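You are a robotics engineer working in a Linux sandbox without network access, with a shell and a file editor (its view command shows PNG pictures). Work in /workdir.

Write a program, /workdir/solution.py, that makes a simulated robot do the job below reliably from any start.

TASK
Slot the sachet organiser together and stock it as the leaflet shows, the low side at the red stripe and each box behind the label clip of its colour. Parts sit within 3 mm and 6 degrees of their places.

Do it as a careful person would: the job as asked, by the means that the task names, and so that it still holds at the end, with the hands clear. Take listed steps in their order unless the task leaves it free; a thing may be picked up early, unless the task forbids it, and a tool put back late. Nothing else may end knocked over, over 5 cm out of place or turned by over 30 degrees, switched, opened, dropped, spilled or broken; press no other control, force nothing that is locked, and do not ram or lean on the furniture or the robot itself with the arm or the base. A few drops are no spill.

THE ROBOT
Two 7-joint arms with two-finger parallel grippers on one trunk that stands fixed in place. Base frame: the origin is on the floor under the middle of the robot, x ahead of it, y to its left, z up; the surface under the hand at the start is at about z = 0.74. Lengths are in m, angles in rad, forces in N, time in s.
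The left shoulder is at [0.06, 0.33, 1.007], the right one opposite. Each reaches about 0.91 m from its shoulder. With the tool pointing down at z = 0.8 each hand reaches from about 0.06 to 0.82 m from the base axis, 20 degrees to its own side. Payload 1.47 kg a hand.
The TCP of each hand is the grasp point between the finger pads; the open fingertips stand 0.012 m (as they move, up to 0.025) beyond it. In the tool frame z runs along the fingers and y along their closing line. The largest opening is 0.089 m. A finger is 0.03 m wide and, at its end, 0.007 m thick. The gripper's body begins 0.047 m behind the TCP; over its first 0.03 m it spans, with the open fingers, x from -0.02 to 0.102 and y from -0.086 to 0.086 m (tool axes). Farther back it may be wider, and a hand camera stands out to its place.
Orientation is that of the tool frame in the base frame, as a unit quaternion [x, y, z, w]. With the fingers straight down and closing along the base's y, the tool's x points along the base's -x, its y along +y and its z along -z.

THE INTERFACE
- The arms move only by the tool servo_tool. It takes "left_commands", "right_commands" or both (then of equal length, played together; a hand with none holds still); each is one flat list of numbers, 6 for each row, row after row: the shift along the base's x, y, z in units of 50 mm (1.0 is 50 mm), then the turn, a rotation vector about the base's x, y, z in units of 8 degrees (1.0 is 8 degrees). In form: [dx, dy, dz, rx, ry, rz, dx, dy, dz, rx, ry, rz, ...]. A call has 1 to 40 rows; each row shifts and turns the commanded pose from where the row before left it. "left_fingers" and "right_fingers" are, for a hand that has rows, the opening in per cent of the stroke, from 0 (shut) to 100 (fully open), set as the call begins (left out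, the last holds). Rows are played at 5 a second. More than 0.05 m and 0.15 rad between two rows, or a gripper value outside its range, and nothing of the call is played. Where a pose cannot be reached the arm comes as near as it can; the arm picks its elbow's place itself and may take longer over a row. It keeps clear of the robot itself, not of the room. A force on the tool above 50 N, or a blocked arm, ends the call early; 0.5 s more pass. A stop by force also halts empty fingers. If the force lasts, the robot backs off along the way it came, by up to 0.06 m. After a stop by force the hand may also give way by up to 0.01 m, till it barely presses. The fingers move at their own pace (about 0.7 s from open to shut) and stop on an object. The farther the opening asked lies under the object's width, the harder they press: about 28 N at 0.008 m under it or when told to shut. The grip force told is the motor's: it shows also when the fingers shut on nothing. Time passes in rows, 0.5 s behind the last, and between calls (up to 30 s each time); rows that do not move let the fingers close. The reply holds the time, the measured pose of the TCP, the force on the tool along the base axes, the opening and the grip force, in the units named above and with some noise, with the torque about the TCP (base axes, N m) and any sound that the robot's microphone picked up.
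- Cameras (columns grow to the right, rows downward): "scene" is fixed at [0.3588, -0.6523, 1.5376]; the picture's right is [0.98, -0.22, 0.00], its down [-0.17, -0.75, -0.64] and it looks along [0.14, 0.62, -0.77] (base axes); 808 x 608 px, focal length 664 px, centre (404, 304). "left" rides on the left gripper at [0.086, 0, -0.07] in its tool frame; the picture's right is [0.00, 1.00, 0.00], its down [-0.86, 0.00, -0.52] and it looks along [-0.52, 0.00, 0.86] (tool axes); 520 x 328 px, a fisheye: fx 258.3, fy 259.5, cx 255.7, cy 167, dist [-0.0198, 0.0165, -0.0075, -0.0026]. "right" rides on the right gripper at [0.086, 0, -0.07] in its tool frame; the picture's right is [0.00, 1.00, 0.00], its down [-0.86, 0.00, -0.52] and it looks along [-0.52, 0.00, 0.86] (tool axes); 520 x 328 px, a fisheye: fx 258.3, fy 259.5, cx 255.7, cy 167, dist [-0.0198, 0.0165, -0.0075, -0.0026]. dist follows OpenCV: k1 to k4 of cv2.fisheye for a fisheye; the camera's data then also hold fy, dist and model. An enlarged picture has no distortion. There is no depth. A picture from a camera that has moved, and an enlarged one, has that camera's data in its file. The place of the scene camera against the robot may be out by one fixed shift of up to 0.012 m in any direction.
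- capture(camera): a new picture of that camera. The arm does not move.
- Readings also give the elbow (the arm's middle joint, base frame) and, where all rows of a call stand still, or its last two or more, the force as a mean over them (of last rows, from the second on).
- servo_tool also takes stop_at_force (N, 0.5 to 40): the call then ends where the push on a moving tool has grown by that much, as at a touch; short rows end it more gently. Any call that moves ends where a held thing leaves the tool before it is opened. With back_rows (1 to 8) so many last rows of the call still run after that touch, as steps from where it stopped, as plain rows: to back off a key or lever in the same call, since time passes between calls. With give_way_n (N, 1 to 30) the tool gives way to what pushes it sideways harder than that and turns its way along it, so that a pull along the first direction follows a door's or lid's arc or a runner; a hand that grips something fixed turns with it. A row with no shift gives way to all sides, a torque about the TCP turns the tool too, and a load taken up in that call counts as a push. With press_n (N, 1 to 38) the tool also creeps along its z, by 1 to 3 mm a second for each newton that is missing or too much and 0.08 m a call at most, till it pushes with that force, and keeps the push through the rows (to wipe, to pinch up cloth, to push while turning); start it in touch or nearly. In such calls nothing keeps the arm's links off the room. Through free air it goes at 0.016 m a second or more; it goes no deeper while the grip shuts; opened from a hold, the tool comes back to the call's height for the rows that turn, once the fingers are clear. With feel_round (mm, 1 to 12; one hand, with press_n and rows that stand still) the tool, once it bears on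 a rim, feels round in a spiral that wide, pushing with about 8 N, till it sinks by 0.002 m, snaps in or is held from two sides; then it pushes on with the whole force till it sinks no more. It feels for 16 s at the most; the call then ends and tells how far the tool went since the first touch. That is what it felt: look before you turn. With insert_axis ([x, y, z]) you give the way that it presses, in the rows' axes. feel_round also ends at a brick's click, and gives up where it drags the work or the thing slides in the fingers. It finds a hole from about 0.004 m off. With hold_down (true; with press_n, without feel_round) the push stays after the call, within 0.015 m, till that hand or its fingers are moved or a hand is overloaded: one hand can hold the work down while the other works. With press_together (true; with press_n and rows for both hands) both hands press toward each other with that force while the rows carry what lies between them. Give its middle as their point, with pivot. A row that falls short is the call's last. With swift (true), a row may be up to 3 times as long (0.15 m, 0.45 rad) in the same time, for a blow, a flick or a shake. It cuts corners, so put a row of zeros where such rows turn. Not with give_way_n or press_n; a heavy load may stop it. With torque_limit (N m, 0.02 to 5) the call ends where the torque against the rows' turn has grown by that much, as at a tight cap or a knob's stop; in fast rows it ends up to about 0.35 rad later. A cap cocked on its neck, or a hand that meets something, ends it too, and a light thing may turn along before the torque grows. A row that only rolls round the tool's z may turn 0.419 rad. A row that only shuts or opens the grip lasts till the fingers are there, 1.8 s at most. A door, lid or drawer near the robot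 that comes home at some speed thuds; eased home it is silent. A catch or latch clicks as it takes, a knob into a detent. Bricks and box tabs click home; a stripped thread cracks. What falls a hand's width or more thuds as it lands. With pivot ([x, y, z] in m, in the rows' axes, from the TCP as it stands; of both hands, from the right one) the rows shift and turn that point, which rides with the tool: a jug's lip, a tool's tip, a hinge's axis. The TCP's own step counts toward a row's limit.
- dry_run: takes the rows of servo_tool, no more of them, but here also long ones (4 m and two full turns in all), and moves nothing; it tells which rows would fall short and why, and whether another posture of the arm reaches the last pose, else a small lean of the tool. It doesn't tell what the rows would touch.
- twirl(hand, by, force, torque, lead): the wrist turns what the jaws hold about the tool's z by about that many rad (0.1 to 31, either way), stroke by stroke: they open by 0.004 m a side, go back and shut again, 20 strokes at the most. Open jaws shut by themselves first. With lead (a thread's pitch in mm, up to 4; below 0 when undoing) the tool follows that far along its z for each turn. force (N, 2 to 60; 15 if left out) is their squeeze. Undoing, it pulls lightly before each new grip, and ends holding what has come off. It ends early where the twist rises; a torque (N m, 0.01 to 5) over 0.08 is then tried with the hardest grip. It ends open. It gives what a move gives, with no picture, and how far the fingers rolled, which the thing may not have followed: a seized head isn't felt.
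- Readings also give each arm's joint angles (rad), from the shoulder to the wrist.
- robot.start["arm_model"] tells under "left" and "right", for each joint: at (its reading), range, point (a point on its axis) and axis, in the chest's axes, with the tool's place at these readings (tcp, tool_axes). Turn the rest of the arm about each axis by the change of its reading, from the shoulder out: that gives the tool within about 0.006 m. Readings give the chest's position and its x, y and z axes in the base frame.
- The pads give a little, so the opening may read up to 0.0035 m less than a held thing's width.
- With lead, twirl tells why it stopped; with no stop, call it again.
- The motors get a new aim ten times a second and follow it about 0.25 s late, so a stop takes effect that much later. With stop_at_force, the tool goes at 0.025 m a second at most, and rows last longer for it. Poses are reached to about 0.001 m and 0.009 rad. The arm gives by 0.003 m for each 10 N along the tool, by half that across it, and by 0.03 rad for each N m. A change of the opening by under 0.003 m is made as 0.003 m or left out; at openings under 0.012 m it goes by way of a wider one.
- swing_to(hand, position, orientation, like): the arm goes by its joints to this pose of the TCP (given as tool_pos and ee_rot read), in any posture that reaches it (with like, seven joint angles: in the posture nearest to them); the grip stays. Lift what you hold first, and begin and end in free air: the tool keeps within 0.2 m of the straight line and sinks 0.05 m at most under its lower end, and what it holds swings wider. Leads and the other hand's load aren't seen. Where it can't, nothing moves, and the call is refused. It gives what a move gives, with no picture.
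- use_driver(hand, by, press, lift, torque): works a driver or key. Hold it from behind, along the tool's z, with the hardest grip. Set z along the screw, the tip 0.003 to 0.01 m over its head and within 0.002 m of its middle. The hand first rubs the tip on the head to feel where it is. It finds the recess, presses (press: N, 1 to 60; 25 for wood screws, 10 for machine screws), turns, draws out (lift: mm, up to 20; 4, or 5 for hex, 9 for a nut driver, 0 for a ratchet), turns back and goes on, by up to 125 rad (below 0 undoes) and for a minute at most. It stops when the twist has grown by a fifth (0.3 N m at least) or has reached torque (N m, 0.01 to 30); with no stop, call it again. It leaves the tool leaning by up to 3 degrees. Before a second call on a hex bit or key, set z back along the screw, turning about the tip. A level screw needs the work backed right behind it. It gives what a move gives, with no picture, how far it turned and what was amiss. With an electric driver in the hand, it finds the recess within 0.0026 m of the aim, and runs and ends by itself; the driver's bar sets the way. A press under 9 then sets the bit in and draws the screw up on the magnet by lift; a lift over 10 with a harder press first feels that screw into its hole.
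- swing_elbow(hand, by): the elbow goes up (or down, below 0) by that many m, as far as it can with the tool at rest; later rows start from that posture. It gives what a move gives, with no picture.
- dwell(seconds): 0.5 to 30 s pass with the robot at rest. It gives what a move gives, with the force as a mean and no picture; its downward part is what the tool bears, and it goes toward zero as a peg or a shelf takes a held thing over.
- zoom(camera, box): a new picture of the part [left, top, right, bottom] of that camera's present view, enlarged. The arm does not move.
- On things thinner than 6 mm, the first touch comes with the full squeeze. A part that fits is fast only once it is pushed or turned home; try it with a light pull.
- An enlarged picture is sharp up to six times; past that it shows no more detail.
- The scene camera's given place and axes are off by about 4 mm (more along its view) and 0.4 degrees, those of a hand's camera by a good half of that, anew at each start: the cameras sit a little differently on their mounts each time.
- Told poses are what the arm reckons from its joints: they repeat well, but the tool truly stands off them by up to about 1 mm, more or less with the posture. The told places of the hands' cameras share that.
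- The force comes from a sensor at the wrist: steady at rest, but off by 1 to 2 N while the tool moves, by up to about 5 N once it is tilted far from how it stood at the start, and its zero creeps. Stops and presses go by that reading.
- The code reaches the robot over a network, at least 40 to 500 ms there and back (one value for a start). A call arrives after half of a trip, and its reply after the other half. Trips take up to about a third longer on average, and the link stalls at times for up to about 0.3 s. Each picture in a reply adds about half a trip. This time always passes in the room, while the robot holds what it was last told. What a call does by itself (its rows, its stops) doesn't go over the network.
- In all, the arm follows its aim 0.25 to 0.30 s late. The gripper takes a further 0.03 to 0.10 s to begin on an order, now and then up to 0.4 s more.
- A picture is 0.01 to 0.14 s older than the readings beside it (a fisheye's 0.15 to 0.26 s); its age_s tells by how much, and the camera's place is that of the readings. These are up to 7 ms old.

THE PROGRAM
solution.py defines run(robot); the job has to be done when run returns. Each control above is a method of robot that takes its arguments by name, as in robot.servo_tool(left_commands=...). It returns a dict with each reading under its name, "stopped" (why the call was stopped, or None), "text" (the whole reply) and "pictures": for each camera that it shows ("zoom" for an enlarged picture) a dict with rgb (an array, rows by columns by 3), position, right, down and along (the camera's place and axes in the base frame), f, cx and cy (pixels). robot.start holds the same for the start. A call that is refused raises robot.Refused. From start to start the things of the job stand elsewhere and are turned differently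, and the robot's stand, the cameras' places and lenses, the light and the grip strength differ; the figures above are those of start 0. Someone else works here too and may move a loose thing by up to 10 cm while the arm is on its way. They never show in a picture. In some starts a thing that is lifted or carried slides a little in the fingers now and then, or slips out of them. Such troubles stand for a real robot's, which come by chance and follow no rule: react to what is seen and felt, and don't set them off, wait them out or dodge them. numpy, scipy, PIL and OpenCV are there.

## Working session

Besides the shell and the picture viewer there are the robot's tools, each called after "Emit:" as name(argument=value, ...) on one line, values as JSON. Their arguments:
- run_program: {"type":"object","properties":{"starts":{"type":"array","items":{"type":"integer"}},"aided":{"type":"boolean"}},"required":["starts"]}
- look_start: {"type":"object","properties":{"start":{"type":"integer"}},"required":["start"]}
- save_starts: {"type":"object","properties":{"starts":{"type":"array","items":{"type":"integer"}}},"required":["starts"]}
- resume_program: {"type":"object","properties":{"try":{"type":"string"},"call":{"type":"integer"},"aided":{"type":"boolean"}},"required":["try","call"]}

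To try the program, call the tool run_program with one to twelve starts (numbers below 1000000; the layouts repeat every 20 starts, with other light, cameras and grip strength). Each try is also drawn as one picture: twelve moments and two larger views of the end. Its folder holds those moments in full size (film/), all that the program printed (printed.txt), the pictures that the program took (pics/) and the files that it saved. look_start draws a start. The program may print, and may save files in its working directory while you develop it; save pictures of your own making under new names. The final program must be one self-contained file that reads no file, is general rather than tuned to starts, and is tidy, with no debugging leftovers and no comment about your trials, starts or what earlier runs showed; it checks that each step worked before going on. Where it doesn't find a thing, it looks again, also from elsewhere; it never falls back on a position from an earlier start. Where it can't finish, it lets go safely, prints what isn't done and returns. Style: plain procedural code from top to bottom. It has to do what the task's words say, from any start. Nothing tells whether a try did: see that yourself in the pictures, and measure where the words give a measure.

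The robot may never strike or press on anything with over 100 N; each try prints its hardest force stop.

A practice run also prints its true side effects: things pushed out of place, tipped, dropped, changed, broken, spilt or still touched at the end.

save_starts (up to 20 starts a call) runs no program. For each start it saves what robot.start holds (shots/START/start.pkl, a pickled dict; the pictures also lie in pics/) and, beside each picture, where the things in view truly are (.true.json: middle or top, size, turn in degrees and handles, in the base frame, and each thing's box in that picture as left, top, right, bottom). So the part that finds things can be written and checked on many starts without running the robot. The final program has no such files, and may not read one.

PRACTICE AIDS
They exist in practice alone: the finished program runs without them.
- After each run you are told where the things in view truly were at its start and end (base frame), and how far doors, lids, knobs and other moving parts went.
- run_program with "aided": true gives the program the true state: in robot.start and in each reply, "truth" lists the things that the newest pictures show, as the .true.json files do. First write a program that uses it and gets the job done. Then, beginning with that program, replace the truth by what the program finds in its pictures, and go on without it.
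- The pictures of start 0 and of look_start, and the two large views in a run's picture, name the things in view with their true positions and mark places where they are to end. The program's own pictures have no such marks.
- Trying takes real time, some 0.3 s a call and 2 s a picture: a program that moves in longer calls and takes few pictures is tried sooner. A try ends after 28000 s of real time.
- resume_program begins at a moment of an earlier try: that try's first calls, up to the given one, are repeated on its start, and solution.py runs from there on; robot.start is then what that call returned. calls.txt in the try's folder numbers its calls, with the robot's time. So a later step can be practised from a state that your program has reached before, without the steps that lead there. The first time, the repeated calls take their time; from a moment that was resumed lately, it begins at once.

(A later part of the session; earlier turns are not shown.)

```bash
cd /workdir; grep -c . runs/036_start173/printed.txt; grep -v "every row is in reach" runs/036_start173/printed.txt | cut -c1-230 | head -70; echo; grep "every row" runs/036_start173/printed.txt | awk '$1<0.3' | cut -c1-70 | head -90
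```

```text
173
0.14 0.0 0.77 0 -30 s 0.36 j0 1.55 w [0.02 0.   0.98] right hand would fall short: row 1 (row 1: the arm would meet the robot's body; short by 0.018 m and 0.035 rad; no clear posture reaches the last pose from here; it does 
0.14 0.0 0.77 90 30 s 0.13 j0 1.39 w [0.14 0.12 0.98] right hand would fall short: row 1 (row 1: the arm would meet the robot's body; short by 0.013 m and 0.017 rad; no clear posture reaches the last pose from here; it does 
0.14 0.1 0.77 0 -30 s 0.38 j0 1.57 w [0.02 0.1  0.98] right hand would fall short: row 1 (row 1: the arm would meet the robot's body; short by 0.019 m and 0.035 rad; no clear posture reaches the last pose from here; it does 
0.14 0.1 0.77 90 30 s 0.18 j0 1.42 w [0.14 0.22 0.98] right hand would fall short: row 1 (row 1: the arm would meet the other arm; short by 0.049 m and 0.07 rad; no clear posture reaches the last pose from here; it does with
0.14 0.1 0.95 90 30 s 0.18 j0 1.43 w [0.14 0.22 1.16] right hand would fall short: row 1 (row 1: the arm would meet the other arm; short by 0.028 m and 0.052 rad; no clear posture reaches the last pose from here; it does wit
0.14 0.2 0.77 0 0 s 0.17 j0 1.42 w [0.14 0.2  1.02] right hand would fall short: row 1 (row 1: the arm would meet the other arm; short by 0.033 m and 0.017 rad; no clear posture reaches the last pose from here; it does wit
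0.14 0.2 0.77 0 -30 s 0.41 j0 1.59 w [0.02 0.2  0.98] right hand would fall short: row 1 (row 1: the arm would meet the robot's body; short by 0.02 m and 0.035 rad; no clear posture reaches the last pose from here; it does w
0.14 0.2 0.77 90 30 s 0.21 j0 1.45 w [0.14 0.32 0.98] right hand would fall short: row 1 (row 1: the arm would meet the other arm; short by 0.097 m and 0.14 rad; no clear posture reaches the last pose from here; it does with
0.14 0.2 0.95 0 0 s 0.17 j0 1.42 w [0.14 0.2  1.2 ] right hand would fall short: row 1 (row 1: the arm would meet the other arm; short by 0.079 m and 0.052 rad; no clear posture reaches the last pose from here)
0.14 0.2 0.95 0 -30 s 0.46 j0 1.62 w [0.02 0.2  1.16] right hand would fall short: row 1 (row 1: the arm would meet the other arm; short by 0.092 m and 0.14 rad; no clear posture reaches the last pose from here)
0.14 0.2 0.95 0 30 s 0.00 j0 1.22 w [0.26 0.2  1.16] right hand would fall short: row 1 (row 1: the arm would meet the other arm; short by 0.059 m and 0.087 rad; no clear posture reaches the last pose from here)
0.14 0.2 0.95 90 30 s 0.68 j0 1.45 w [0.14 0.32 1.16] right hand would fall short: row 1 (row 1: the arm would meet the other arm; short by 0.093 m and 0.14 rad; no clear posture reaches the last pose from here)
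0.14 0.3 0.77 0 0 s 0.21 j0 1.44 w [0.14 0.3  1.02] right hand would fall short: row 1 (row 1: the arm would meet the other arm; short by 0.111 m and 0.07 rad; no clear posture reaches the last pose from here)
0.14 0.3 0.77 0 -30 s 0.43 j0 1.60 w [0.02 0.3  0.98] right hand would fall short: row 1 (row 1: the arm would meet the other arm; short by 0.177 m and 0.209 rad; no clear posture reaches the last pose from here)
0.14 0.3 0.77 0 30 s 0.16 j0 1.28 w [0.26 0.3  0.98] right hand would fall short: row 1 (row 1: the arm would meet the robot's body; short by 0.05 m and 0.052 rad; no clear posture reaches the last pose from here)
0.14 0.3 0.95 0 0 s 0.21 j0 1.44 w [0.14 0.3  1.2 ] right hand would fall short: row 1 (row 1: the arm would meet the other arm; short by 0.141 m and 0.087 rad; no clear posture reaches the last pose from here)
0.14 0.3 0.95 0 -30 s 0.46 j0 1.62 w [0.02 0.3  1.16] right hand would fall short: row 1 (row 1: the arm would meet the other arm; short by 0.16 m and 0.192 rad; no clear posture reaches the last pose from here)
0.14 0.3 0.95 0 30 s 0.50 j0 1.26 w [0.26 0.3  1.16] right hand would fall short: row 1 (row 1: the arm would meet the other arm; short by 0.105 m and 0.14 rad; no clear posture reaches the last pose from here)
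0.14 0.3 0.95 90 -30 s 0.75 j0 1.44 w [0.14 0.18 1.16] right hand would fall short: row 1 (row 1: the arm would meet the other arm; short by 0.132 m and 0.175 rad; no clear posture reaches the last pose from here)
0.14 0.4 0.95 90 -30 s 0.35 j0 1.45 w [0.14 0.28 1.16] right hand would fall short: row 1 (row 1: the arm would meet the other arm; short by 0.134 m and 0.14 rad; no clear posture reaches the last pose from here)
0.2 0.0 0.77 0 -30 s 0.31 j0 1.35 w [0.08 0.   0.98] right hand would fall short: row 1 (row 1: the arm would meet the robot's body; short by 0.005 m and 0.0 rad; no clear posture reaches the last pose from here; it does wi
0.2 0.1 0.77 0 -30 s 0.17 j0 1.42 w [0.08 0.1  0.98] right hand would fall short: row 1 (row 1: the arm would meet the robot's body; short by 0.004 m and 0.0 rad; no clear posture reaches the last pose from here; it does wi
0.2 0.1 0.77 90 30 s 0.03 j0 1.32 w [0.2  0.22 0.98] right hand would fall short: row 1 (row 1: the arm would meet the other arm; short by 0.004 m and 0.0 rad; no clear posture reaches the last pose from here; it does with 
0.2 0.2 0.77 0 -30 s 0.24 j0 1.46 w [0.08 0.2  0.98] right hand would fall short: row 1 (row 1: the arm would meet the other arm; short by 0.006 m and 0.0 rad; no clear posture reaches the last pose from here; it does with 
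0.2 0.2 0.77 90 30 s 0.35 j0 1.36 w [0.2  0.32 0.98] right hand would fall short: row 1 (row 1: the arm would meet the other arm; short by 0.034 m and 0.052 rad; no clear posture reaches the last pose from here; it does wit
0.2 0.2 0.95 0 0 s 0.02 j0 1.31 w [0.2 0.2 1.2] right hand would fall short: row 1 (row 1: the arm would meet the other arm; short by 0.037 m and 0.035 rad; no clear posture reaches the last pose from here; it does wit
0.2 0.2 0.95 0 -30 s 0.29 j0 1.50 w [0.08 0.2  1.16] right hand would fall short: row 1 (row 1: the arm would meet the other arm; short by 0.051 m and 0.087 rad; no clear posture reaches the last pose from here; it does wit
0.2 0.2 0.95 0 30 s 0.00 j0 1.12 w [0.32 0.2  1.16] right hand would fall short: row 1 (row 1: the arm would meet the other arm; short by 0.004 m and 0.0 rad; no clear posture reaches the last pose from here; it does with 
0.2 0.2 0.95 90 30 s 0.82 j0 1.36 w [0.2  0.32 1.16] right hand would fall short: row 1 (row 1: the arm would meet the other arm; short by 0.049 m and 0.07 rad; no clear posture reaches the last pose from here)
0.2 0.2 0.95 90 -30 s 0.83 j0 1.30 w [0.2  0.08 1.16] right hand would fall short: row 1 (row 1: the arm would meet the other arm; short by 0.006 m and 0.017 rad; no clear posture reaches the last pose from here; it does wit
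0.2 0.3 0.77 0 0 s 0.07 j0 1.35 w [0.2  0.3  1.02] right hand would fall short: row 1 (row 1: the arm would meet the other arm; short by 0.04 m and 0.035 rad; no clear posture reaches the last pose from here; it does with
0.2 0.3 0.77 0 -30 s 0.28 j0 1.50 w [0.08 0.3  0.98] right hand would fall short: row 1 (row 1: the arm would meet the other arm; short by 0.14 m and 0.192 rad; no clear posture reaches the last pose from here)
0.2 0.3 0.95 0 0 s 0.32 j0 1.35 w [0.2 0.3 1.2] right hand would fall short: row 1 (row 1: the arm would meet the other arm; short by 0.065 m and 0.052 rad; no clear posture reaches the last pose from here)
0.2 0.3 0.95 0 -30 s 0.32 j0 1.52 w [0.08 0.3  1.16] right hand would fall short: row 1 (row 1: the arm would meet the other arm; short by 0.103 m and 0.157 rad; no clear posture reaches the last pose from here)
0.2 0.3 0.95 0 30 s 0.82 j0 1.17 w [0.32 0.3  1.16] right hand would fall short: row 1 (row 1: the arm would meet the other arm; short by 0.015 m and 0.017 rad; no clear posture reaches the last pose from here)
0.2 0.3 0.95 90 -30 s 0.65 j0 1.34 w [0.2  0.18 1.16] right hand would fall short: row 1 (row 1: the arm would meet the other arm; short by 0.072 m and 0.105 rad; no clear posture reaches the last pose from here)
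0.2 0.4 0.95 90 -30 s 0.25 j0 1.36 w [0.2  0.28 1.16] right hand would fall short: row 1 (row 1: the arm would meet the other arm; short by 0.054 m and 0.052 rad; no clear posture reaches the last pose from here; it does wit
0.26 0.2 0.77 0 -30 s 0.07 j0 1.35 w [0.14 0.2  0.98] right hand would fall short: row 1 (row 1: the arm would meet the other arm; short by 0.023 m and 0.035 rad; no clear posture reaches the last pose from here; it does wit
0.26 0.2 0.95 0 -30 s 0.12 j0 1.38 w [0.14 0.2  1.16] right hand would fall short: row 1 (row 1: the arm would meet the other arm; short by 0.013 m and 0.017 rad; no clear posture reaches the last pose from here; it does wit
0.26 0.3 0.77 0 -30 s 0.15 j0 1.40 w [0.14 0.3  0.98] right hand would fall short: row 1 (row 1: the arm would meet the other arm; short by 0.094 m and 0.14 rad; no clear posture reaches the last pose from here; it does with
0.26 0.3 0.95 0 -30 s 0.18 j0 1.43 w [0.14 0.3  1.16] right hand would fall short: row 1 (row 1: the arm would meet the other arm; short by 0.044 m and 0.07 rad; no clear posture reaches the last pose from here; it does with
0.32 0.3 0.77 0 -30 s 0.01 j0 1.31 w [0.2  0.3  0.98] right hand would fall short: row 1 (row 1: the arm would meet the other arm; short by 0.038 m and 0.052 rad; no clear posture reaches the last pose from here; it does wit

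0.14 0.0 0.77 0 0 s 0.72 j0 1.33 w [0.14 0.   1.02] every row is in re
0.14 0.0 0.77 0 30 s 0.00 j0 1.10 w [0.26 0.   0.98] every row is in r
0.14 0.0 0.95 0 0 s 0.05 j0 1.33 w [0.14 0.   1.2 ] every row is in re
0.14 0.0 0.95 0 -30 s 0.50 j0 1.65 w [0.02 0.   1.16] every row is in 
0.14 0.0 0.95 0 30 s 0.00 j0 1.04 w [0.26 0.   1.16] every row is in r
0.14 0.0 0.95 90 30 s 0.14 j0 1.40 w [0.14 0.12 1.16] every row is in 
0.14 0.0 0.95 90 -30 s 0.68 j0 1.30 w [ 0.14 -0.12  1.16] every row is
0.14 0.1 0.77 0 0 s 0.46 j0 1.39 w [0.14 0.1  1.02] every row is in re
0.14 0.1 0.77 0 30 s 0.00 j0 1.19 w [0.26 0.1  0.98] every row is in r
0.14 0.1 0.95 0 0 s 0.12 j0 1.39 w [0.14 0.1  1.2 ] every row is in re
0.14 0.1 0.95 0 -30 s 0.47 j0 1.63 w [0.02 0.1  1.16] every row is in 
0.14 0.1 0.95 0 30 s 0.00 j0 1.15 w [0.26 0.1  1.16] every row is in r
0.14 0.1 0.95 90 -30 s 0.90 j0 1.39 w [ 0.14 -0.02  1.16] every row is
0.14 0.2 0.77 0 30 s 0.00 j0 1.25 w [0.26 0.2  0.98] every row is in r
0.14 0.2 0.95 90 -30 s 0.94 j0 1.42 w [0.14 0.08 1.16] every row is in
0.2 0.0 0.77 0 0 s 0.68 j0 1.17 w [0.2  0.   1.02] every row is in rea
0.2 0.0 0.77 0 30 s 0.00 j0 0.95 w [0.32 0.   0.98] every row is in re
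0.2 0.0 0.77 90 30 s 0.00 j0 1.26 w [0.2  0.12 0.98] every row is in r
0.2 0.0 0.95 0 0 s 0.00 j0 1.17 w [0.2 0.  1.2] every row is in reach
0.2 0.0 0.95 0 -30 s 0.21 j0 1.45 w [0.08 0.   1.16] every row is in r
0.2 0.0 0.95 0 30 s 0.00 j0 0.91 w [0.32 0.   1.16] every row is in re
0.2 0.0 0.95 90 30 s 0.00 j0 1.27 w [0.2  0.12 1.16] every row is in r
0.2 0.0 0.95 90 -30 s 0.39 j0 1.10 w [ 0.2  -0.12  1.16] every row is 
0.2 0.1 0.77 0 0 s 0.42 j0 1.26 w [0.2  0.1  1.02] every row is in rea
0.2 0.1 0.77 0 30 s 0.00 j0 1.07 w [0.32 0.1  0.98] every row is in re
0.2 0.1 0.95 0 0 s 0.00 j0 1.26 w [0.2 0.1 1.2] every row is in reach
0.2 0.1 0.95 0 -30 s 0.25 j0 1.48 w [0.08 0.1  1.16] every row is in r
0.2 0.1 0.95 0 30 s 0.00 j0 1.03 w [0.32 0.1  1.16] every row is in re
0.2 0.1 0.95 90 30 s 0.04 j0 1.32 w [0.2  0.22 1.16] every row is in r
0.2 0.1 0.95 90 -30 s 0.78 j0 1.24 w [ 0.2  -0.02  1.16] every row is 
0.2 0.2 0.77 0 0 s 0.03 j0 1.31 w [0.2  0.2  1.02] every row is in rea
0.2 0.2 0.77 0 30 s 0.00 j0 1.14 w [0.32 0.2  0.98] every row is in re
0.2 0.3 0.77 0 30 s 0.48 j0 1.19 w [0.32 0.3  0.98] every row is in re
0.26 0.0 0.77 0 0 s 0.62 j0 1.03 w [0.26 0.   1.02] every row is in re
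0.26 0.0 0.77 0 -30 s 0.48 j0 1.16 w [0.14 0.   0.98] every row is in 
0.26 0.0 0.77 0 30 s 0.00 j0 0.84 w [0.38 0.   0.98] every row is in r
0.26 0.0 0.77 90 30 s 0.00 j0 1.14 w [0.26 0.12 0.98] every row is in 
0.26 0.0 0.95 0 0 s 0.00 j0 1.03 w [0.26 0.   1.2 ] every row is in re
0.26 0.0 0.95 0 -30 s 0.00 j0 1.26 w [0.14 0.   1.16] every row is in 
0.26 0.0 0.95 0 30 s 0.00 j0 0.80 w [0.38 0.   1.16] every row is in r
0.26 0.0 0.95 90 30 s 0.00 j0 1.16 w [0.26 0.12 1.16] every row is in 
0.26 0.0 0.95 90 -30 s 0.29 j0 0.92 w [ 0.26 -0.12  1.16] every row is
0.26 0.1 0.77 0 0 s 0.34 j0 1.14 w [0.26 0.1  1.02] every row is in re
0.26 0.1 0.77 0 -30 s 0.26 j0 1.27 w [0.14 0.1  0.98] every row is in 
0.26 0.1 0.77 0 30 s 0.00 j0 0.96 w [0.38 0.1  0.98] every row is in r
0.26 0.1 0.77 90 30 s 0.00 j0 1.22 w [0.26 0.22 0.98] every row is in 
0.26 0.1 0.95 0 0 s 0.00 j0 1.14 w [0.26 0.1  1.2 ] every row is in re
0.26 0.1 0.95 0 -30 s 0.05 j0 1.33 w [0.14 0.1  1.16] every row is in 
0.26 0.1 0.95 0 30 s 0.00 j0 0.93 w [0.38 0.1  1.16] every row is in r
0.26 0.1 0.95 90 30 s 0.00 j0 1.23 w [0.26 0.22 1.16] every row is in 
0.26 0.1 0.95 90 -30 s 0.62 j0 1.09 w [ 0.26 -0.02  1.16] every row is
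0.26 0.2 0.77 0 0 s 0.00 j0 1.21 w [0.26 0.2  1.02] every row is in re
0.26 0.2 0.77 0 30 s 0.00 j0 1.04 w [0.38 0.2  0.98] every row is in r
0.26 0.2 0.77 90 30 s 0.58 j0 1.27 w [0.26 0.32 0.98] every row is in 
0.26 0.2 0.95 0 0 s 0.00 j0 1.21 w [0.26 0.2  1.2 ] every row is in re
0.26 0.2 0.95 0 30 s 0.00 j0 1.03 w [0.38 0.2  1.16] every row is in r
0.26 0.2 0.95 90 30 s 1.03 j0 1.28 w [0.26 0.32 1.16] every row is in 
0.26 0.2 0.95 90 -30 s 0.67 j0 1.18 w [0.26 0.08 1.16] every row is in
0.26 0.3 0.77 0 0 s 0.08 j0 1.26 w [0.26 0.3  1.02] every row is in re
0.26 0.3 0.77 0 30 s 0.87 j0 1.10 w [0.38 0.3  0.98] every row is in r
0.26 0.3 0.95 0 0 s 0.55 j0 1.26 w [0.26 0.3  1.2 ] every row is in re
0.26 0.3 0.95 90 -30 s 0.51 j0 1.24 w [0.26 0.18 1.16] every row is in
0.26 0.4 0.77 90 -30 s 0.90 j0 1.30 w [0.26 0.28 0.98] every row is in
0.26 0.4 0.95 90 -30 s 0.10 j0 1.27 w [0.26 0.28 1.16] every row is in
```

```bash
cd /workdir; ls dev; wc -l dev/p*.py; cat dev/build.sh; cat dev/p2_arms.py
```

```text
basic.py
build.sh
cfg.py
data.py
dbg.py
meas.py
p1_shapes.py
p2_arms.py
p3_plans.py
p4_vision.py
p4b_fallen.py
p5_job.py
replay.py
sets.py
sum.py
sum2.py
t_box.py
t_cal.py
t_cal2.py
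t_cal3.py
t_col.py
t_drop.py
t_fall.py
t_fall0.py
t_find.py
t_hand.py
t_hand2.py
t_insp.py
t_lie.py
t_nb.py
t_plan.py
t_rec.py
t_show.py
t_syn.py
t_true.py
tile.py
truth.py
vis.py
x1.py
x2.py
x3.py
x4.py
x5.py
x6.py
x7.py
x8.py
  360 dev/p1_shapes.py
  184 dev/p2_arms.py
  330 dev/p3_plans.py
  366 dev/p4_vision.py
  130 dev/p4b_fallen.py
  419 dev/p5_job.py
 1789 total
#!/bin/sh
cd /workdir/dev; cat p1_shapes.py p2_arms.py p3_plans.py p4_vision.py p4b_fallen.py "$@" > ../solution.py; cd ..; python3 -c "import runpy; runpy.run_path('solution.py')" && wc -l solution.py


# ---------------------------------------------------------------- the arms

SHOULDERS = {"left": np.array([0.06, 0.33, 1.007]), "right": np.array([0.06, -0.33, 1.007])}
SIDES = {"left": 1, "right": -1}
OTHER = {"left": "right", "right": "left"}
UPPER_ARM, UPPER_ARM_KINK = np.hypot(0.293, 0.0525), np.arctan2(0.0525, 0.293)
FOREARM, FOREARM_KINK = np.hypot(0.3425, 0.0775), np.arctan2(0.0775, 0.3425)
WRIST_OFFSET, WRIST_TO_TCP = 0.076, 0.2468
LONGEST_SPAN = 0.644
STROKE = 0.089

# How far over the tallest thing the TCP stays in a straight move, and in a swing, which may sag on its way.
MOVE_ROOM, SWING_ROOM = 0.06, 0.105


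def dot(a, b):
    return np.sum(a * b, -1)


def angle_about(axis, a, b):
    return np.arctan2(dot(np.cross(a, b), axis), dot(a, b))


def posture(hand, tools):
    """Joint angles with the elbow on top, and the span from shoulder to wrist, for tool poses."""
    side, along = tools[..., :3, 0], tools[..., :3, 2]
    wrist = tools[..., :3, 3] - WRIST_TO_TCP * along - SHOULDERS[hand]
    forearm = unit(wrist * (1, 1, 0))
    for _ in range(6):
        offset = unit(forearm - along * dot(forearm, along)[..., None])
        x, y, z = np.moveaxis(wrist - WRIST_OFFSET * offset, -1, 0)
        azimuth, span = np.arctan2(y, x), np.sqrt(x * x + y * y + z * z)
        bend = np.arccos(np.clip((span ** 2 - UPPER_ARM ** 2 - FOREARM ** 2) / (2 * UPPER_ARM * FOREARM), -1, 1))
        lift = (np.arctan2(np.hypot(x, y), z) - UPPER_ARM_KINK
                - np.arctan2(FOREARM * np.sin(bend), UPPER_ARM + FOREARM * np.cos(bend)))
        elbow = bend + UPPER_ARM_KINK + FOREARM_KINK
        level = np.sin(lift + elbow)
        forearm = np.stack([level * np.cos(azimuth), level * np.sin(azimuth), np.cos(lift + elbow)], -1)
    across = np.stack([-np.sin(azimuth), np.cos(azimuth), 0 * azimuth], -1)
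    mirror = -SIDES[hand]
    return np.stack([mirror * azimuth, lift, 0 * lift, elbow,
                     mirror * angle_about(forearm, across, np.cross(forearm, along)),
                     np.arccos(np.clip(dot(forearm, along), -1, 1)),
                     mirror * angle_about(along, offset, side)], -1), span


def strain(hand, tools):
    """How near tool poses come to the arm's limits: 0 is easy, over 1 is out of reach."""
    angles, span = posture(hand, tools)
    joints = np.abs(np.moveaxis(angles, -1, 0))
    limits = [(span, 0.58, LONGEST_SPAN), (span, 0.26, 0.17), (joints[0], 1.3, 2.0), (joints[4], 1.2, 2.6),
              (joints[5], 0.7, 0.3), (joints[5], 2.3, 2.8), (joints[6], 2.3, 2.9)]
    return np.max([np.maximum((value - easy) / (limit - easy), 0) for value, easy, limit in limits], 0)


def eased(hand, tool, about=None):
    """The pose, tipped outward about the TCP or another place by as few degrees as bring it within reach."""
    pivot = shift(*(tool if about is None else about)[:3, 3])
    axis = np.cross(unit((tool[:3, 3] - SHOULDERS[hand]) * (1, 1, 0)), (0, 0, 1))
    tools = pivot @ nudges(np.outer(np.linspace(0, 40 * DEG, 21), np.r_[0, 0, 0, axis])) @ inverse(pivot) @ tool
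    return tools[np.argmin(np.maximum(posture(hand, tools)[1], 0.63))]


def tool_pose(job, hand):
    pose = shift(*job.reply[f"{hand}_tool_pos"])
    pose[:3, :3] = Rotation.from_quat(job.reply[f"{hand}_ee_rot"]).as_matrix()
    return pose


def opening_of(job, hand):
    return job.reply[f"{hand}_width"]


def follow(job, hand, path, opening=None, force=None):
    """Goes along the poses in straight rows, or until it feels the force; tells whether it got there.

    A move that feels its way starts from the measured pose, which takes out the arm's standing error.
    """
    path, rows = [pose if posture(hand, pose)[1] < LONGEST_SPAN else eased(hand, pose) for pose in path], []
    for start, goal in zip([tool_pose(job, hand) if force else job.aims[hand], *path], path):
        way = goal[:3, 3] - start[:3, 3]
        twist = Rotation.from_matrix(goal[:3, :3] @ start[:3, :3].T).as_rotvec()
        count = int(max(np.linalg.norm(way) / 0.04, np.linalg.norm(twist) / 0.14)) + 1
        rows += [np.r_[way / 0.05, twist / (8 * DEG)] / count] * count
    options = {} if force is None else {"stop_at_force": force}
    if opening is not None:
        options[f"{hand}_fingers"] = float(np.clip(100 * opening / STROKE, 0, 100))
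    for first in range(0, len(rows), 40):
        job.reply = job.robot.servo_tool(**{f"{hand}_commands": np.ravel(rows[first:first + 40]).tolist()}, **options)
        if job.reply["stopped"]:
            break
    arrived = not job.reply["stopped"] and distance(tool_pose(job, hand), path[-1]) < 10 * MM
    job.aims[hand] = path[-1] if arrived else tool_pose(job, hand)
    return arrived


def move(job, hand, goal, opening=None, force=None):
    return follow(job, hand, [goal], opening, force)


def set_fingers(job, hand, opening):
    move(job, hand, job.aims[hand], opening)


def press(job, hand, depth=0.0, **options):
    """Lets the tool creep down, with time enough for the depth, until it bears on something."""
    rows = int(np.clip(8 + depth / (2.5 * MM), 8, 40))
    job.reply = job.robot.servo_tool(**{f"{hand}_commands": [0] * 6 * rows}, insert_axis=[0, 0, -1], **options)
    job.aims[hand] = tool_pose(job, hand)


def swing(job, hand, goal):
    """Goes to the goal by the joints, which also puts the elbow back on top."""
    angles = np.clip(posture(hand, goal)[0], -3.05, 3.05)
    try:
        job.reply = job.robot.swing_to(hand=hand, position=goal[:3, 3].tolist(), like=angles.tolist(),
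                                       orientation=Rotation.from_matrix(goal[:3, :3]).as_quat().tolist())
    except job.robot.Refused:
        return follow(job, hand, glide(hand, job.aims[hand], goal))
    job.aims[hand] = tool_pose(job, hand) if job.reply["stopped"] else goal
    return not job.reply["stopped"]


def glide(hand, start, goal):
    """A straight path between two poses that turns the way round that the wrist allows."""
    spin = wrap(heading(goal @ inverse(start)))
    paths = []
    for angle in (spin, spin - 2 * np.pi * np.sign(spin)):
        rest = difference(start, turn(z=-angle) @ goal)[3:]
        count = int(max(distance(start, goal) / 0.035, (abs(angle) + np.linalg.norm(rest)) / 0.12)) + 1
        path = np.array([turn(z=t * angle) @ start @ turn(*t * rest) for t in np.arange(1, count + 1) / count])
        path[:, :3, 3] = np.linspace(start[:3, 3], goal[:3, 3], count + 1)[1:]
        paths.append([eased(hand, pose) for pose in path[:-1]] + [goal])
    return min(paths, key=lambda path: np.abs(np.diff(posture(hand, np.array([start, *path]))[0][:, 6])).sum())


def skyline(job):
    """The height of the tallest thing that stands on the table."""
    return max(corners_of(thing)[:, 2].max() for thing in job.things.values() if thing.carrier not in HANDS)


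def at_height(pose, z):
    return shift(z=max(z - pose[2, 3], 0)) @ pose


def rise(job, hand):
    """Takes an empty hand straight up out from between things, and on to a height for a swing."""
    start, clear = job.aims[hand], skyline(job) + SWING_ROOM
    if start[2, 3] < clear - 5 * MM:
        follow(job, hand, [at_height(start, min(start[2, 3] + 0.04, clear)), eased(hand, at_height(start, clear))])


def park(job, hand):
    rest = shift(0.25, 0.62 * SIDES[hand], 1.08) @ pointing_down(SIDES[hand])
    if distance(job.aims[hand], rest) > 0.02:
        rise(job, hand)
        swing(job, hand, rest)


def go_to(job, hand, goal):
    """Brings an empty hand over everything to the goal or above it, with the other arm out of the way."""
    park(job, OTHER[hand])
    job.hand = hand
    rise(job, hand)
    high, low = (eased(hand, at_height(goal, skyline(job) + room)) for room in (SWING_ROOM, MOVE_ROOM))
    if swing(job, hand, high) and distance(high, low) > 0.01:
        move(job, hand, low)


def carry(job, hand, part, grip, goal):
    """Lifts the held part just over everything and brings the tool to the goal or above it."""
    hanging = np.vstack([apply(inverse(grip), part.model.corners), gripper_model(round(STROKE / MM)).corners])
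    start, floor = job.aims[hand], skyline(job) + 0.015

    def lifted(pose):
        for _ in range(3):
            pose = eased(hand, shift(z=max(floor - apply(pose, hanging)[:, 2].min(), 0)) @ pose)
        return pose

    top = lifted(start)
    straight = shift(z=min(top[2, 3] - start[2, 3], 0.03)) @ start
    return follow(job, hand, [straight, top, *map(lifted, glide(hand, top, lifted(goal)))])
```

```bash
cd /workdir; cat dev/p5_job.py
```

```text
# ---------------------------------------------------------------- looking

# How surely a search has to find a thing to end at once, and to be believed at all.
PLAIN, FAINT = 0.43, 0.25


def require(condition, trouble):
    if not condition:
        raise RuntimeError(trouble)


def survey(job, x=0.44):
    """Views of the whole table from high up."""
    views = []
    for hand in HANDS:
        for y, lean in ((0.44, 42), (0.44, 24), (0.13, 24), (0.13, 42)):
            go_to(job, hand, shift(x, SIDES[hand] * y, 1.12) @ pointing_down(0, lean * DEG))
            views.append(take_view(job, hand, WIDE))
    return views


def nearer_hand(pose):
    return "left" if pose[1, 3] > 0 else "right"


def circle(job, hand, place, away, slant=0):
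    """Views of a place from three sides, with the tool that far away and slanting by some degrees."""
    way, views = place[:3, 3] - SHOULDERS[hand], []
    for yaw in np.arctan2(way[1], way[0]) + np.array([-110, 0, 110]) * DEG:
        tool = shift(*place[:3, 3]) @ pointing_down(yaw, -slant * DEG) @ shift(0.35 * away - 0.055, 0, -away)
        go_to(job, hand, eased(hand, tool, place))
        if opening_of(job, hand) < 0.9 * STROKE:
            set_fingers(job, hand, STROKE)
        views.append(take_view(job, hand))
    return views


def watch_round(job, views, part):
    """Notes where the loose parts round a part have gone, if the views plainly show that they were moved."""
    for other in load_of(job, None):
        if other.kind not in BOARDS and other is not part and distance(other.pose, part.pose) < 0.24:
            merit, pose = standing_pose(job, views, other)
            if merit > SURE + 0.2 and 0.02 < distance(pose, other.pose) < 0.13:
                other.pose = pose


def look_closely(job, thing, fallen, slant):
    """Looks round a thing's place, where it may stand or else have fallen; tells how surely it was found."""
    hand = nearer_hand(thing.pose)
    views = circle(job, hand, thing.pose, 0.28, slant)
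    if not fallen and locate(job, views, thing):
        return 1
    if thing.kind in BOARDS:
        return 0
    for name in BOARDS:
        if distance(job.things[name].pose, thing.pose) < 0.22:
            locate(job, views, job.things[name])
    merit, thing.pose = fallen_pose(job, views, thing, 0.06)
    if merit > FAINT - 0.05:
        views += circle(job, hand, middle_pose(thing), 0.18, -10 if over_base(job, thing) else 25)
        merit, thing.pose = fallen_pose(job, views, thing, 0.02)
        watch_round(job, views, thing)
    return merit


def search(job, thing, fallen=False):
    """Looks closely round a thing's last place, and then at whatever resembles it from three rows of viewpoints."""
    thing.carrier, last, finds = None, thing.pose, [(0, thing.pose)]
    for row, slant in ((None, 10), (None, -12), (0.44, 10), (0.52, 10), (0.36, 0)):
        relocate(job, thing, last)
        if row:
            views = survey(job, row)
            anyhow = thing.kind in PLATES or (fallen and row != 0.52)
            merit, pose = fallen_pose(job, views, thing, 0.15) if anyhow else standing_pose(job, views, thing)
            relocate(job, thing, pose)
        if thing.pose[0, 3] < 1:
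            merit = look_closely(job, thing, fallen, slant)
            again = any(distance(pose, thing.pose) < 4 * MM for _, pose in finds)
            finds.append((merit, thing.pose))
            if merit > (SURE if again else PLAIN):
                break
    merit, pose = surest(finds)
    require(merit > FAINT, f"the {thing.name} isn't to be found")
    relocate(job, thing, pose)
    if thing.kind not in BOARDS:
        take_stock(job, thing)


def take_stock(job, part):
    """Counts a part as seated if it is near enough to a seat of its own; the limit widens a little with each try.

    Nothing centres a box in its cell, so it has to be nearer still as long as it is easy to put right.
    """
    part.carrier, limit = None, (2.5 + part.tries / 2) * MM
    if part.kind in BOXES and part.tries < 2 and costs_at(job, part, part.pose).min() < 12:
        limit = 2.3 * MM
    for name in open_seats(job, STEPS[0] if part.kind == "wall" else [part.name]):
        part.pose = next((goal for goal in goals_for(job, name) if near(part.pose, goal, limit, 5)), part.pose)
    if over_base(job, part):
        part.carrier = "base"


def get_bearings(job):
    """Finds the base, learns from it how the cameras sit, and then finds all the other things."""
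    base, views = job.things["base"], survey(job)
    for hand in HANDS:
        job.casts[hand] = colour_cast([view for view in views if view.hand == hand])
    if not locate(job, views, base):
        search(job, base)
    for hand in HANDS[::-1]:
        for _ in range(3):
            close = circle(job, hand, base.pose, 0.185)
            locate(job, close[1:2], base)
            if calibrate(job, hand, close, base) > SURE:
                break
            job.mounts[hand] = np.eye(4)
            search(job, base)
    loose = [thing for thing in all_but(job, [base]) if not thing.carrier]
    for thing in [thing for thing in loose if not locate(job, views, thing)]:
        search(job, thing)


def measure(job, views, part):
    """Whether the views show a part about where it was put, and its pose there."""
    if part.kind in BOXES:
        support, pose = fit_seams(job, views, part, all_but(job, [part]))
        return support > SURE, pose
    change, support = fit(job, views, [part], all_but(job, [part]), level(6, 6) + (0, 0, 10 * MM, 0, 0, 0))
    return support > SURE + (0.2 if part.kind == "clip" else 0.1), change @ part.pose


def inspect(job):
    """Checks from three sides that the newly seated parts sit right; any that doesn't counts as loose again."""
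    base = job.things["base"]
    views = circle(job, nearer_hand(base.pose), base.pose @ shift(z=0.07), 0.2)
    if not locate(job, views, base):
        search(job, base)
    for part in load_of(job, "base"):
        if not part.checked:
            shown, pose = measure(job, views, part)
            if shown:
                part.pose = pose
                take_stock(job, part)
            else:
                search(job, part, fallen=True)
            part.checked = True


# ---------------------------------------------------------------- picking and putting

MOST_SLIDE = 15 * MM


def support_of(job, thing):
    return job.things.get(thing.carrier, thing)


def holds(job, plan):
    return plan.grip.width * 0.7 < opening_of(job, plan.hand) < plan.grip.width * 1.1 + 1.5 * MM


def held_pose(job, plan):
    return tool_pose(job, plan.hand) @ inverse(plan.grip.pose)


def close_on(job, plan, path, opening):
    """Goes along the path with open fingers and shuts them; tells whether they hold the part."""
    if follow(job, plan.hand, path, force=5):
        set_fingers(job, plan.hand, 0)
        if holds(job, plan):
            plan.part.carrier = job.hand = plan.hand
            return True
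        set_fingers(job, plan.hand, opening)
    return False


def pick(job, plan):
    """Takes a last look at the part and grips it; tells whether the hand now holds it."""
    part, hand, grip, expected = plan.part, plan.hand, plan.grip, plan.part.pose
    go_to(job, hand, expected @ grip.pose @ shift(z=-0.09))
    views = [take_view(job, hand)]
    if not locate(job, views, support_of(job, part)):
        search(job, support_of(job, part))
        if not near(expected, part.pose, 3 * MM, 5):
            return False
        go_to(job, hand, part.pose @ grip.pose @ shift(z=-0.09))
    watch_round(job, views, part)
    tool, solids = part.pose @ grip.pose, obstacles(job, part, part.pose)
    opening = max(np.linspace(grip.opening, grip.width + 2 * LEAST_PLAY, 5),
                  key=lambda opening: min(room_for(tool, opening, solids), (opening - grip.width) / 4, 2 * MM))
    if not near(expected, part.pose, 8 * MM, 12) or room_for(tool, opening, solids) < -2 * MM:
        return False
    ready = tool @ shift(z=-0.05)
    move(job, hand, eased(hand, at_height(ready, job.aims[hand][2, 3])), opening)
    if close_on(job, plan, [ready, tool], opening):
        return True
    part.misses.append(tool)
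    move(job, hand, ready)
    for thing in [part, *neighbours(job, part, 0.04)]:
        search(job, thing, fallen=thing is part or not stands(thing))
    return False


def hand_over(job, plan):
    """Holds the part out for the other hand; tells whether that has taken it."""
    part, giver, taker, grip = plan.part, plan.hand, plan.then.hand, plan.then.grip
    carry(job, giver, part, plan.grip.pose, plan.goal @ plan.grip.pose)
    if not (holds(job, plan) and move(job, giver, plan.goal @ plan.grip.pose)):
        return False
    part.pose, ready = plan.goal, plan.goal @ grip.pose @ shift(z=-0.08)
    swing(job, taker, eased(taker, shift(0, 0.15 * SIDES[taker], 0.04) @ ready))
    follow(job, taker, [shift(z=0.04) @ ready, ready], grip.opening)
    fingers = SimpleNamespace(pose=job.aims[giver], model=gripper_model(round(opening_of(job, giver) / MM)))
    spread = np.array([8 * MM, 4 * MM, 10 * MM, DEG, 3 * DEG, DEG])
    change, support = fit(job, [take_view(job, taker)], [part], [fingers], spread)
    tool = (change if support > SURE else shift()) @ plan.goal @ grip.pose
    taken = holds(job, plan) and close_on(job, plan.then, [tool @ shift(z=-0.05), tool], grip.opening)
    if taken:
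        set_fingers(job, giver, plan.grip.opening)
    leaver = giver if taken else taker
    back = job.aims[leaver] @ shift(z=-0.08)
    follow(job, leaver, [back, eased(leaver, shift(0, 0.15 * SIDES[leaver], 0.04) @ back)])
    park(job, leaver)
    return taken


def sight(job, plan, board):
    plan.part.pose = held_pose(job, plan)
    return locate(job, [take_view(job, plan.hand)], board)


def line_up(job, plan, board, seat):
    """Carries the held part to just over a seat, as seen from high up and then from close by."""
    part, hand, grip = plan.part, plan.hand, plan.grip.pose
    for attempt in range(4):
        expected = board.pose
        carry(job, hand, part, grip, expected @ seat @ grip)
        if not holds(job, plan):
            return False
        if not sight(job, plan, board):
            move(job, hand, eased(hand, shift(z=0.15) @ job.aims[hand]))
            sight(job, plan, board)
        elif near(expected, board.pose, 10 * MM, 5):
            hover = eased(hand, shift(z=ENTRY[part.kind] + 0.02) @ board.pose @ seat @ grip)
            above = eased(hand, at_height(hover, job.aims[hand][2, 3]))
            if follow(job, hand, [above, hover], force=8) and (sight(job, plan, board) or attempt):
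                return holds(job, plan)
    return False


def height_over(job, plan, goal):
    return held_pose(job, plan)[2, 3] - goal[2, 3]


def lower(job, plan, goal, entry):
    """Lowers the held part from the height of entry on until it bears on something."""
    hand, tool = plan.hand, goal @ plan.grip.pose
    path = [eased(hand, shift(z=entry + 0.015) @ tool), shift(z=entry + 5 * MM) @ tool, shift(z=2 * MM) @ tool]
    follow(job, hand, path, force=7)
    if holds(job, plan):
        press(job, hand, height_over(job, plan, goal), press_n=6)


def insert(job, plan, goal):
    """Lowers the held part into its seat, feeling round if it stops too high; tells whether it is in.

    A part that has slid down in the fingers stops high too, but is then held from two sides.
    """
    kind = plan.part.kind
    shallow, slide = ENTRY[kind] < 0.02, MOST_SLIDE / (2 if kind == "clip" else 1)
    lower(job, plan, goal, ENTRY[kind])
    if height_over(job, plan, goal) < (2.5 * MM if shallow else slide):
        return True
    if not holds(job, plan):
        return False
    press(job, plan.hand, press_n=8, feel_round=5)
    held_in = "two sides" in str(job.reply["stopped"])
    press(job, plan.hand, height_over(job, plan, goal), press_n=6)
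    return height_over(job, plan, goal) < (2.5 * MM if shallow and not held_in else slide)


def stock(job, plan, goal):
    """Lowers a held box into its cell; the height of a stop tells whether it has met the front or the back."""
    entry, backward = ENTRY[plan.part.kind], job.things["base"].pose[:3, 1]
    for _ in range(4):
        lower(job, plan, goal, entry)
        height = height_over(job, plan, goal)
        if height < MOST_SLIDE or not holds(job, plan):
            break
        goal = shift(*backward * (2.5 * MM if height < entry - 9 * MM else -2.5 * MM)) @ goal
    return height < MOST_SLIDE


def let_go(job, plan, carrier, pose):
    set_fingers(job, plan.hand, max(opening_of(job, plan.hand) + 5 * MM, 16 * MM))
    plan.part.carrier, plan.part.pose, plan.part.checked = carrier, pose, False
    rise(job, plan.hand)


def put(job, plan, board, seat):
    """Sets the held part into a seat on a board; tells whether it went in."""
    enter = stock if plan.part.kind in BOXES else insert
    for attempt in range(2):
        there = not attempt and near(held_pose(job, plan), board.pose @ seat, 8 * MM, 10)
        if (there or line_up(job, plan, board, seat)) and enter(job, plan, board.pose @ seat) and holds(job, plan):
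            let_go(job, plan, board.name, board.pose @ seat)
            return True
        if not holds(job, plan):
            return False
    plan.part.misses.append(board.pose @ seat @ plan.grip.pose)
    return False


def set_down(job, plan, pose):
    """Stands the held part on the table, unless something is in the way."""
    carry(job, plan.hand, plan.part, plan.grip.pose, pose @ plan.grip.pose)
    plan.part.pose = pose
    watch_round(job, [take_view(job, plan.hand)], plan.part)
    if holds(job, plan) and gap(apply(pose, plan.part.model.points), obstacles(job, plan.part, pose)) > 0:
        move(job, plan.hand, shift(z=0.03) @ pose @ plan.grip.pose, force=7)
        lower(job, plan, pose, 0)
    if holds(job, plan) and height_over(job, plan, pose) < MOST_SLIDE:
        let_go(job, plan, None, pose)
        plan.part.tries = 0


def recover(job, plan):
    """Deals with a part that didn't get where the plan was to leave it: sets it down, or finds where it fell."""
    part = plan.part
    for wall in [] if seated(job, "tall rail") else load_of(job, "base"):
        wall.checked = False  # Until a rail locks them, the walls can come to lean in their slots.
    if holds(job, plan):
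        poses = [place @ rest for place in free_places(job, part) for rest in rests(part.kind)
                 if rest[2, 2] > held_pose(job, plan)[2, 2] - 0.7]
        set_down(job, plan, min(poses, key=lambda pose: table_costs(job, part, pose)[plan.choice] - 9 * pose[2, 2]))
    if part.carrier:
        part.pose = held_pose(job, plan)
        part.carrier, part.pose = None, shift(*middle_pose(part)[:2, 3], TABLE)
        set_fingers(job, plan.hand, min(plan.grip.opening + 0.01, STROKE))
        for other in load_of(job, "base"):
            other.checked &= other.kind not in ("clip", "header") or distance(other.pose, part.pose) > 0.2
        search(job, part, fallen=True)
    if not strays_of(job):
        inspect(job)


def bring(job, plan):
    """Tries to carry a part to where the plan wants it, and ends with empty hands."""
    board = None if plan.way == "by table" else plan.board
    seat = board and inverse(board.pose) @ (plan.then if plan.way == "by hand" else plan).goal
    if not pick(job, plan):
        return
    try:
        if plan.way == "by hand" and hand_over(job, plan):
            plan = plan.then
        if plan.way == "by table":
            set_down(job, plan, plan.goal)
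        elif plan.way == "directly":
            put(job, plan, board, seat)
    finally:
        if plan.part.carrier in HANDS:
            recover(job, plan)


def shove(job, plan):
    """Pushes a part along with shut fingers, and looks where it has got to."""
    above, start, *_, end = plan.path
    go_to(job, plan.hand, above)
    move(job, plan.hand, above, 0)
    if follow(job, plan.hand, [start, end], force=5):
        plan.part.pose = plan.goal
    else:
        plan.part.misses.append(start)
    move(job, plan.hand, shift(*unit((start - end)[:3, 3]) * 4 * MM) @ job.aims[plan.hand])
    search(job, plan.part, fallen=True)


def carry_out(job, plan):
    """Follows a plan, and then looks again at any fallen part that may have leant on the one that was moved."""
    leaning = [part for part in neighbours(job, plan.part, 4 * MM) if not stands(part)]
    plan.part.tries += 1
    (shove if plan.way == "by push" else bring)(job, plan)
    for part in leaning:
        search(job, part, fallen=True)


# ---------------------------------------------------------------- the job

MOST_MOVES = 70


def assemble(job):
    """Works on the first step of the leaflet that isn't complete, and inspects it once it is."""
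    for _ in range(MOST_MOVES):
        step = next((step for step in STEPS if open_seats(job, step)), None)
        if step is None:
            return
        plan = next((plan for plan in next_plans(job, step) if plan.cost < np.inf), None)
        require(plan, "no hand can bring the next part to its place")
        carry_out(job, plan)
        if not open_seats(job, step):
            inspect(job)
    require(not open_seats(job, SEATS), "too many moves have failed")


def run(robot):
    job = SimpleNamespace(robot=robot, reply=robot.start, things=all_things(), hand="left",
                          aims={}, casts={}, mounts={hand: np.eye(4) for hand in HANDS})
    job.aims = {hand: tool_pose(job, hand) for hand in HANDS}
    try:
        get_bearings(job)
        assemble(job)
        print("The organiser is slotted together and stocked.")
    except (RuntimeError, robot.Refused) as trouble:
        print(f"Stopped, because {trouble}. Not done:", ", ".join(open_seats(job, SEATS)))
    for hand in HANDS:
        park(job, hand)
```

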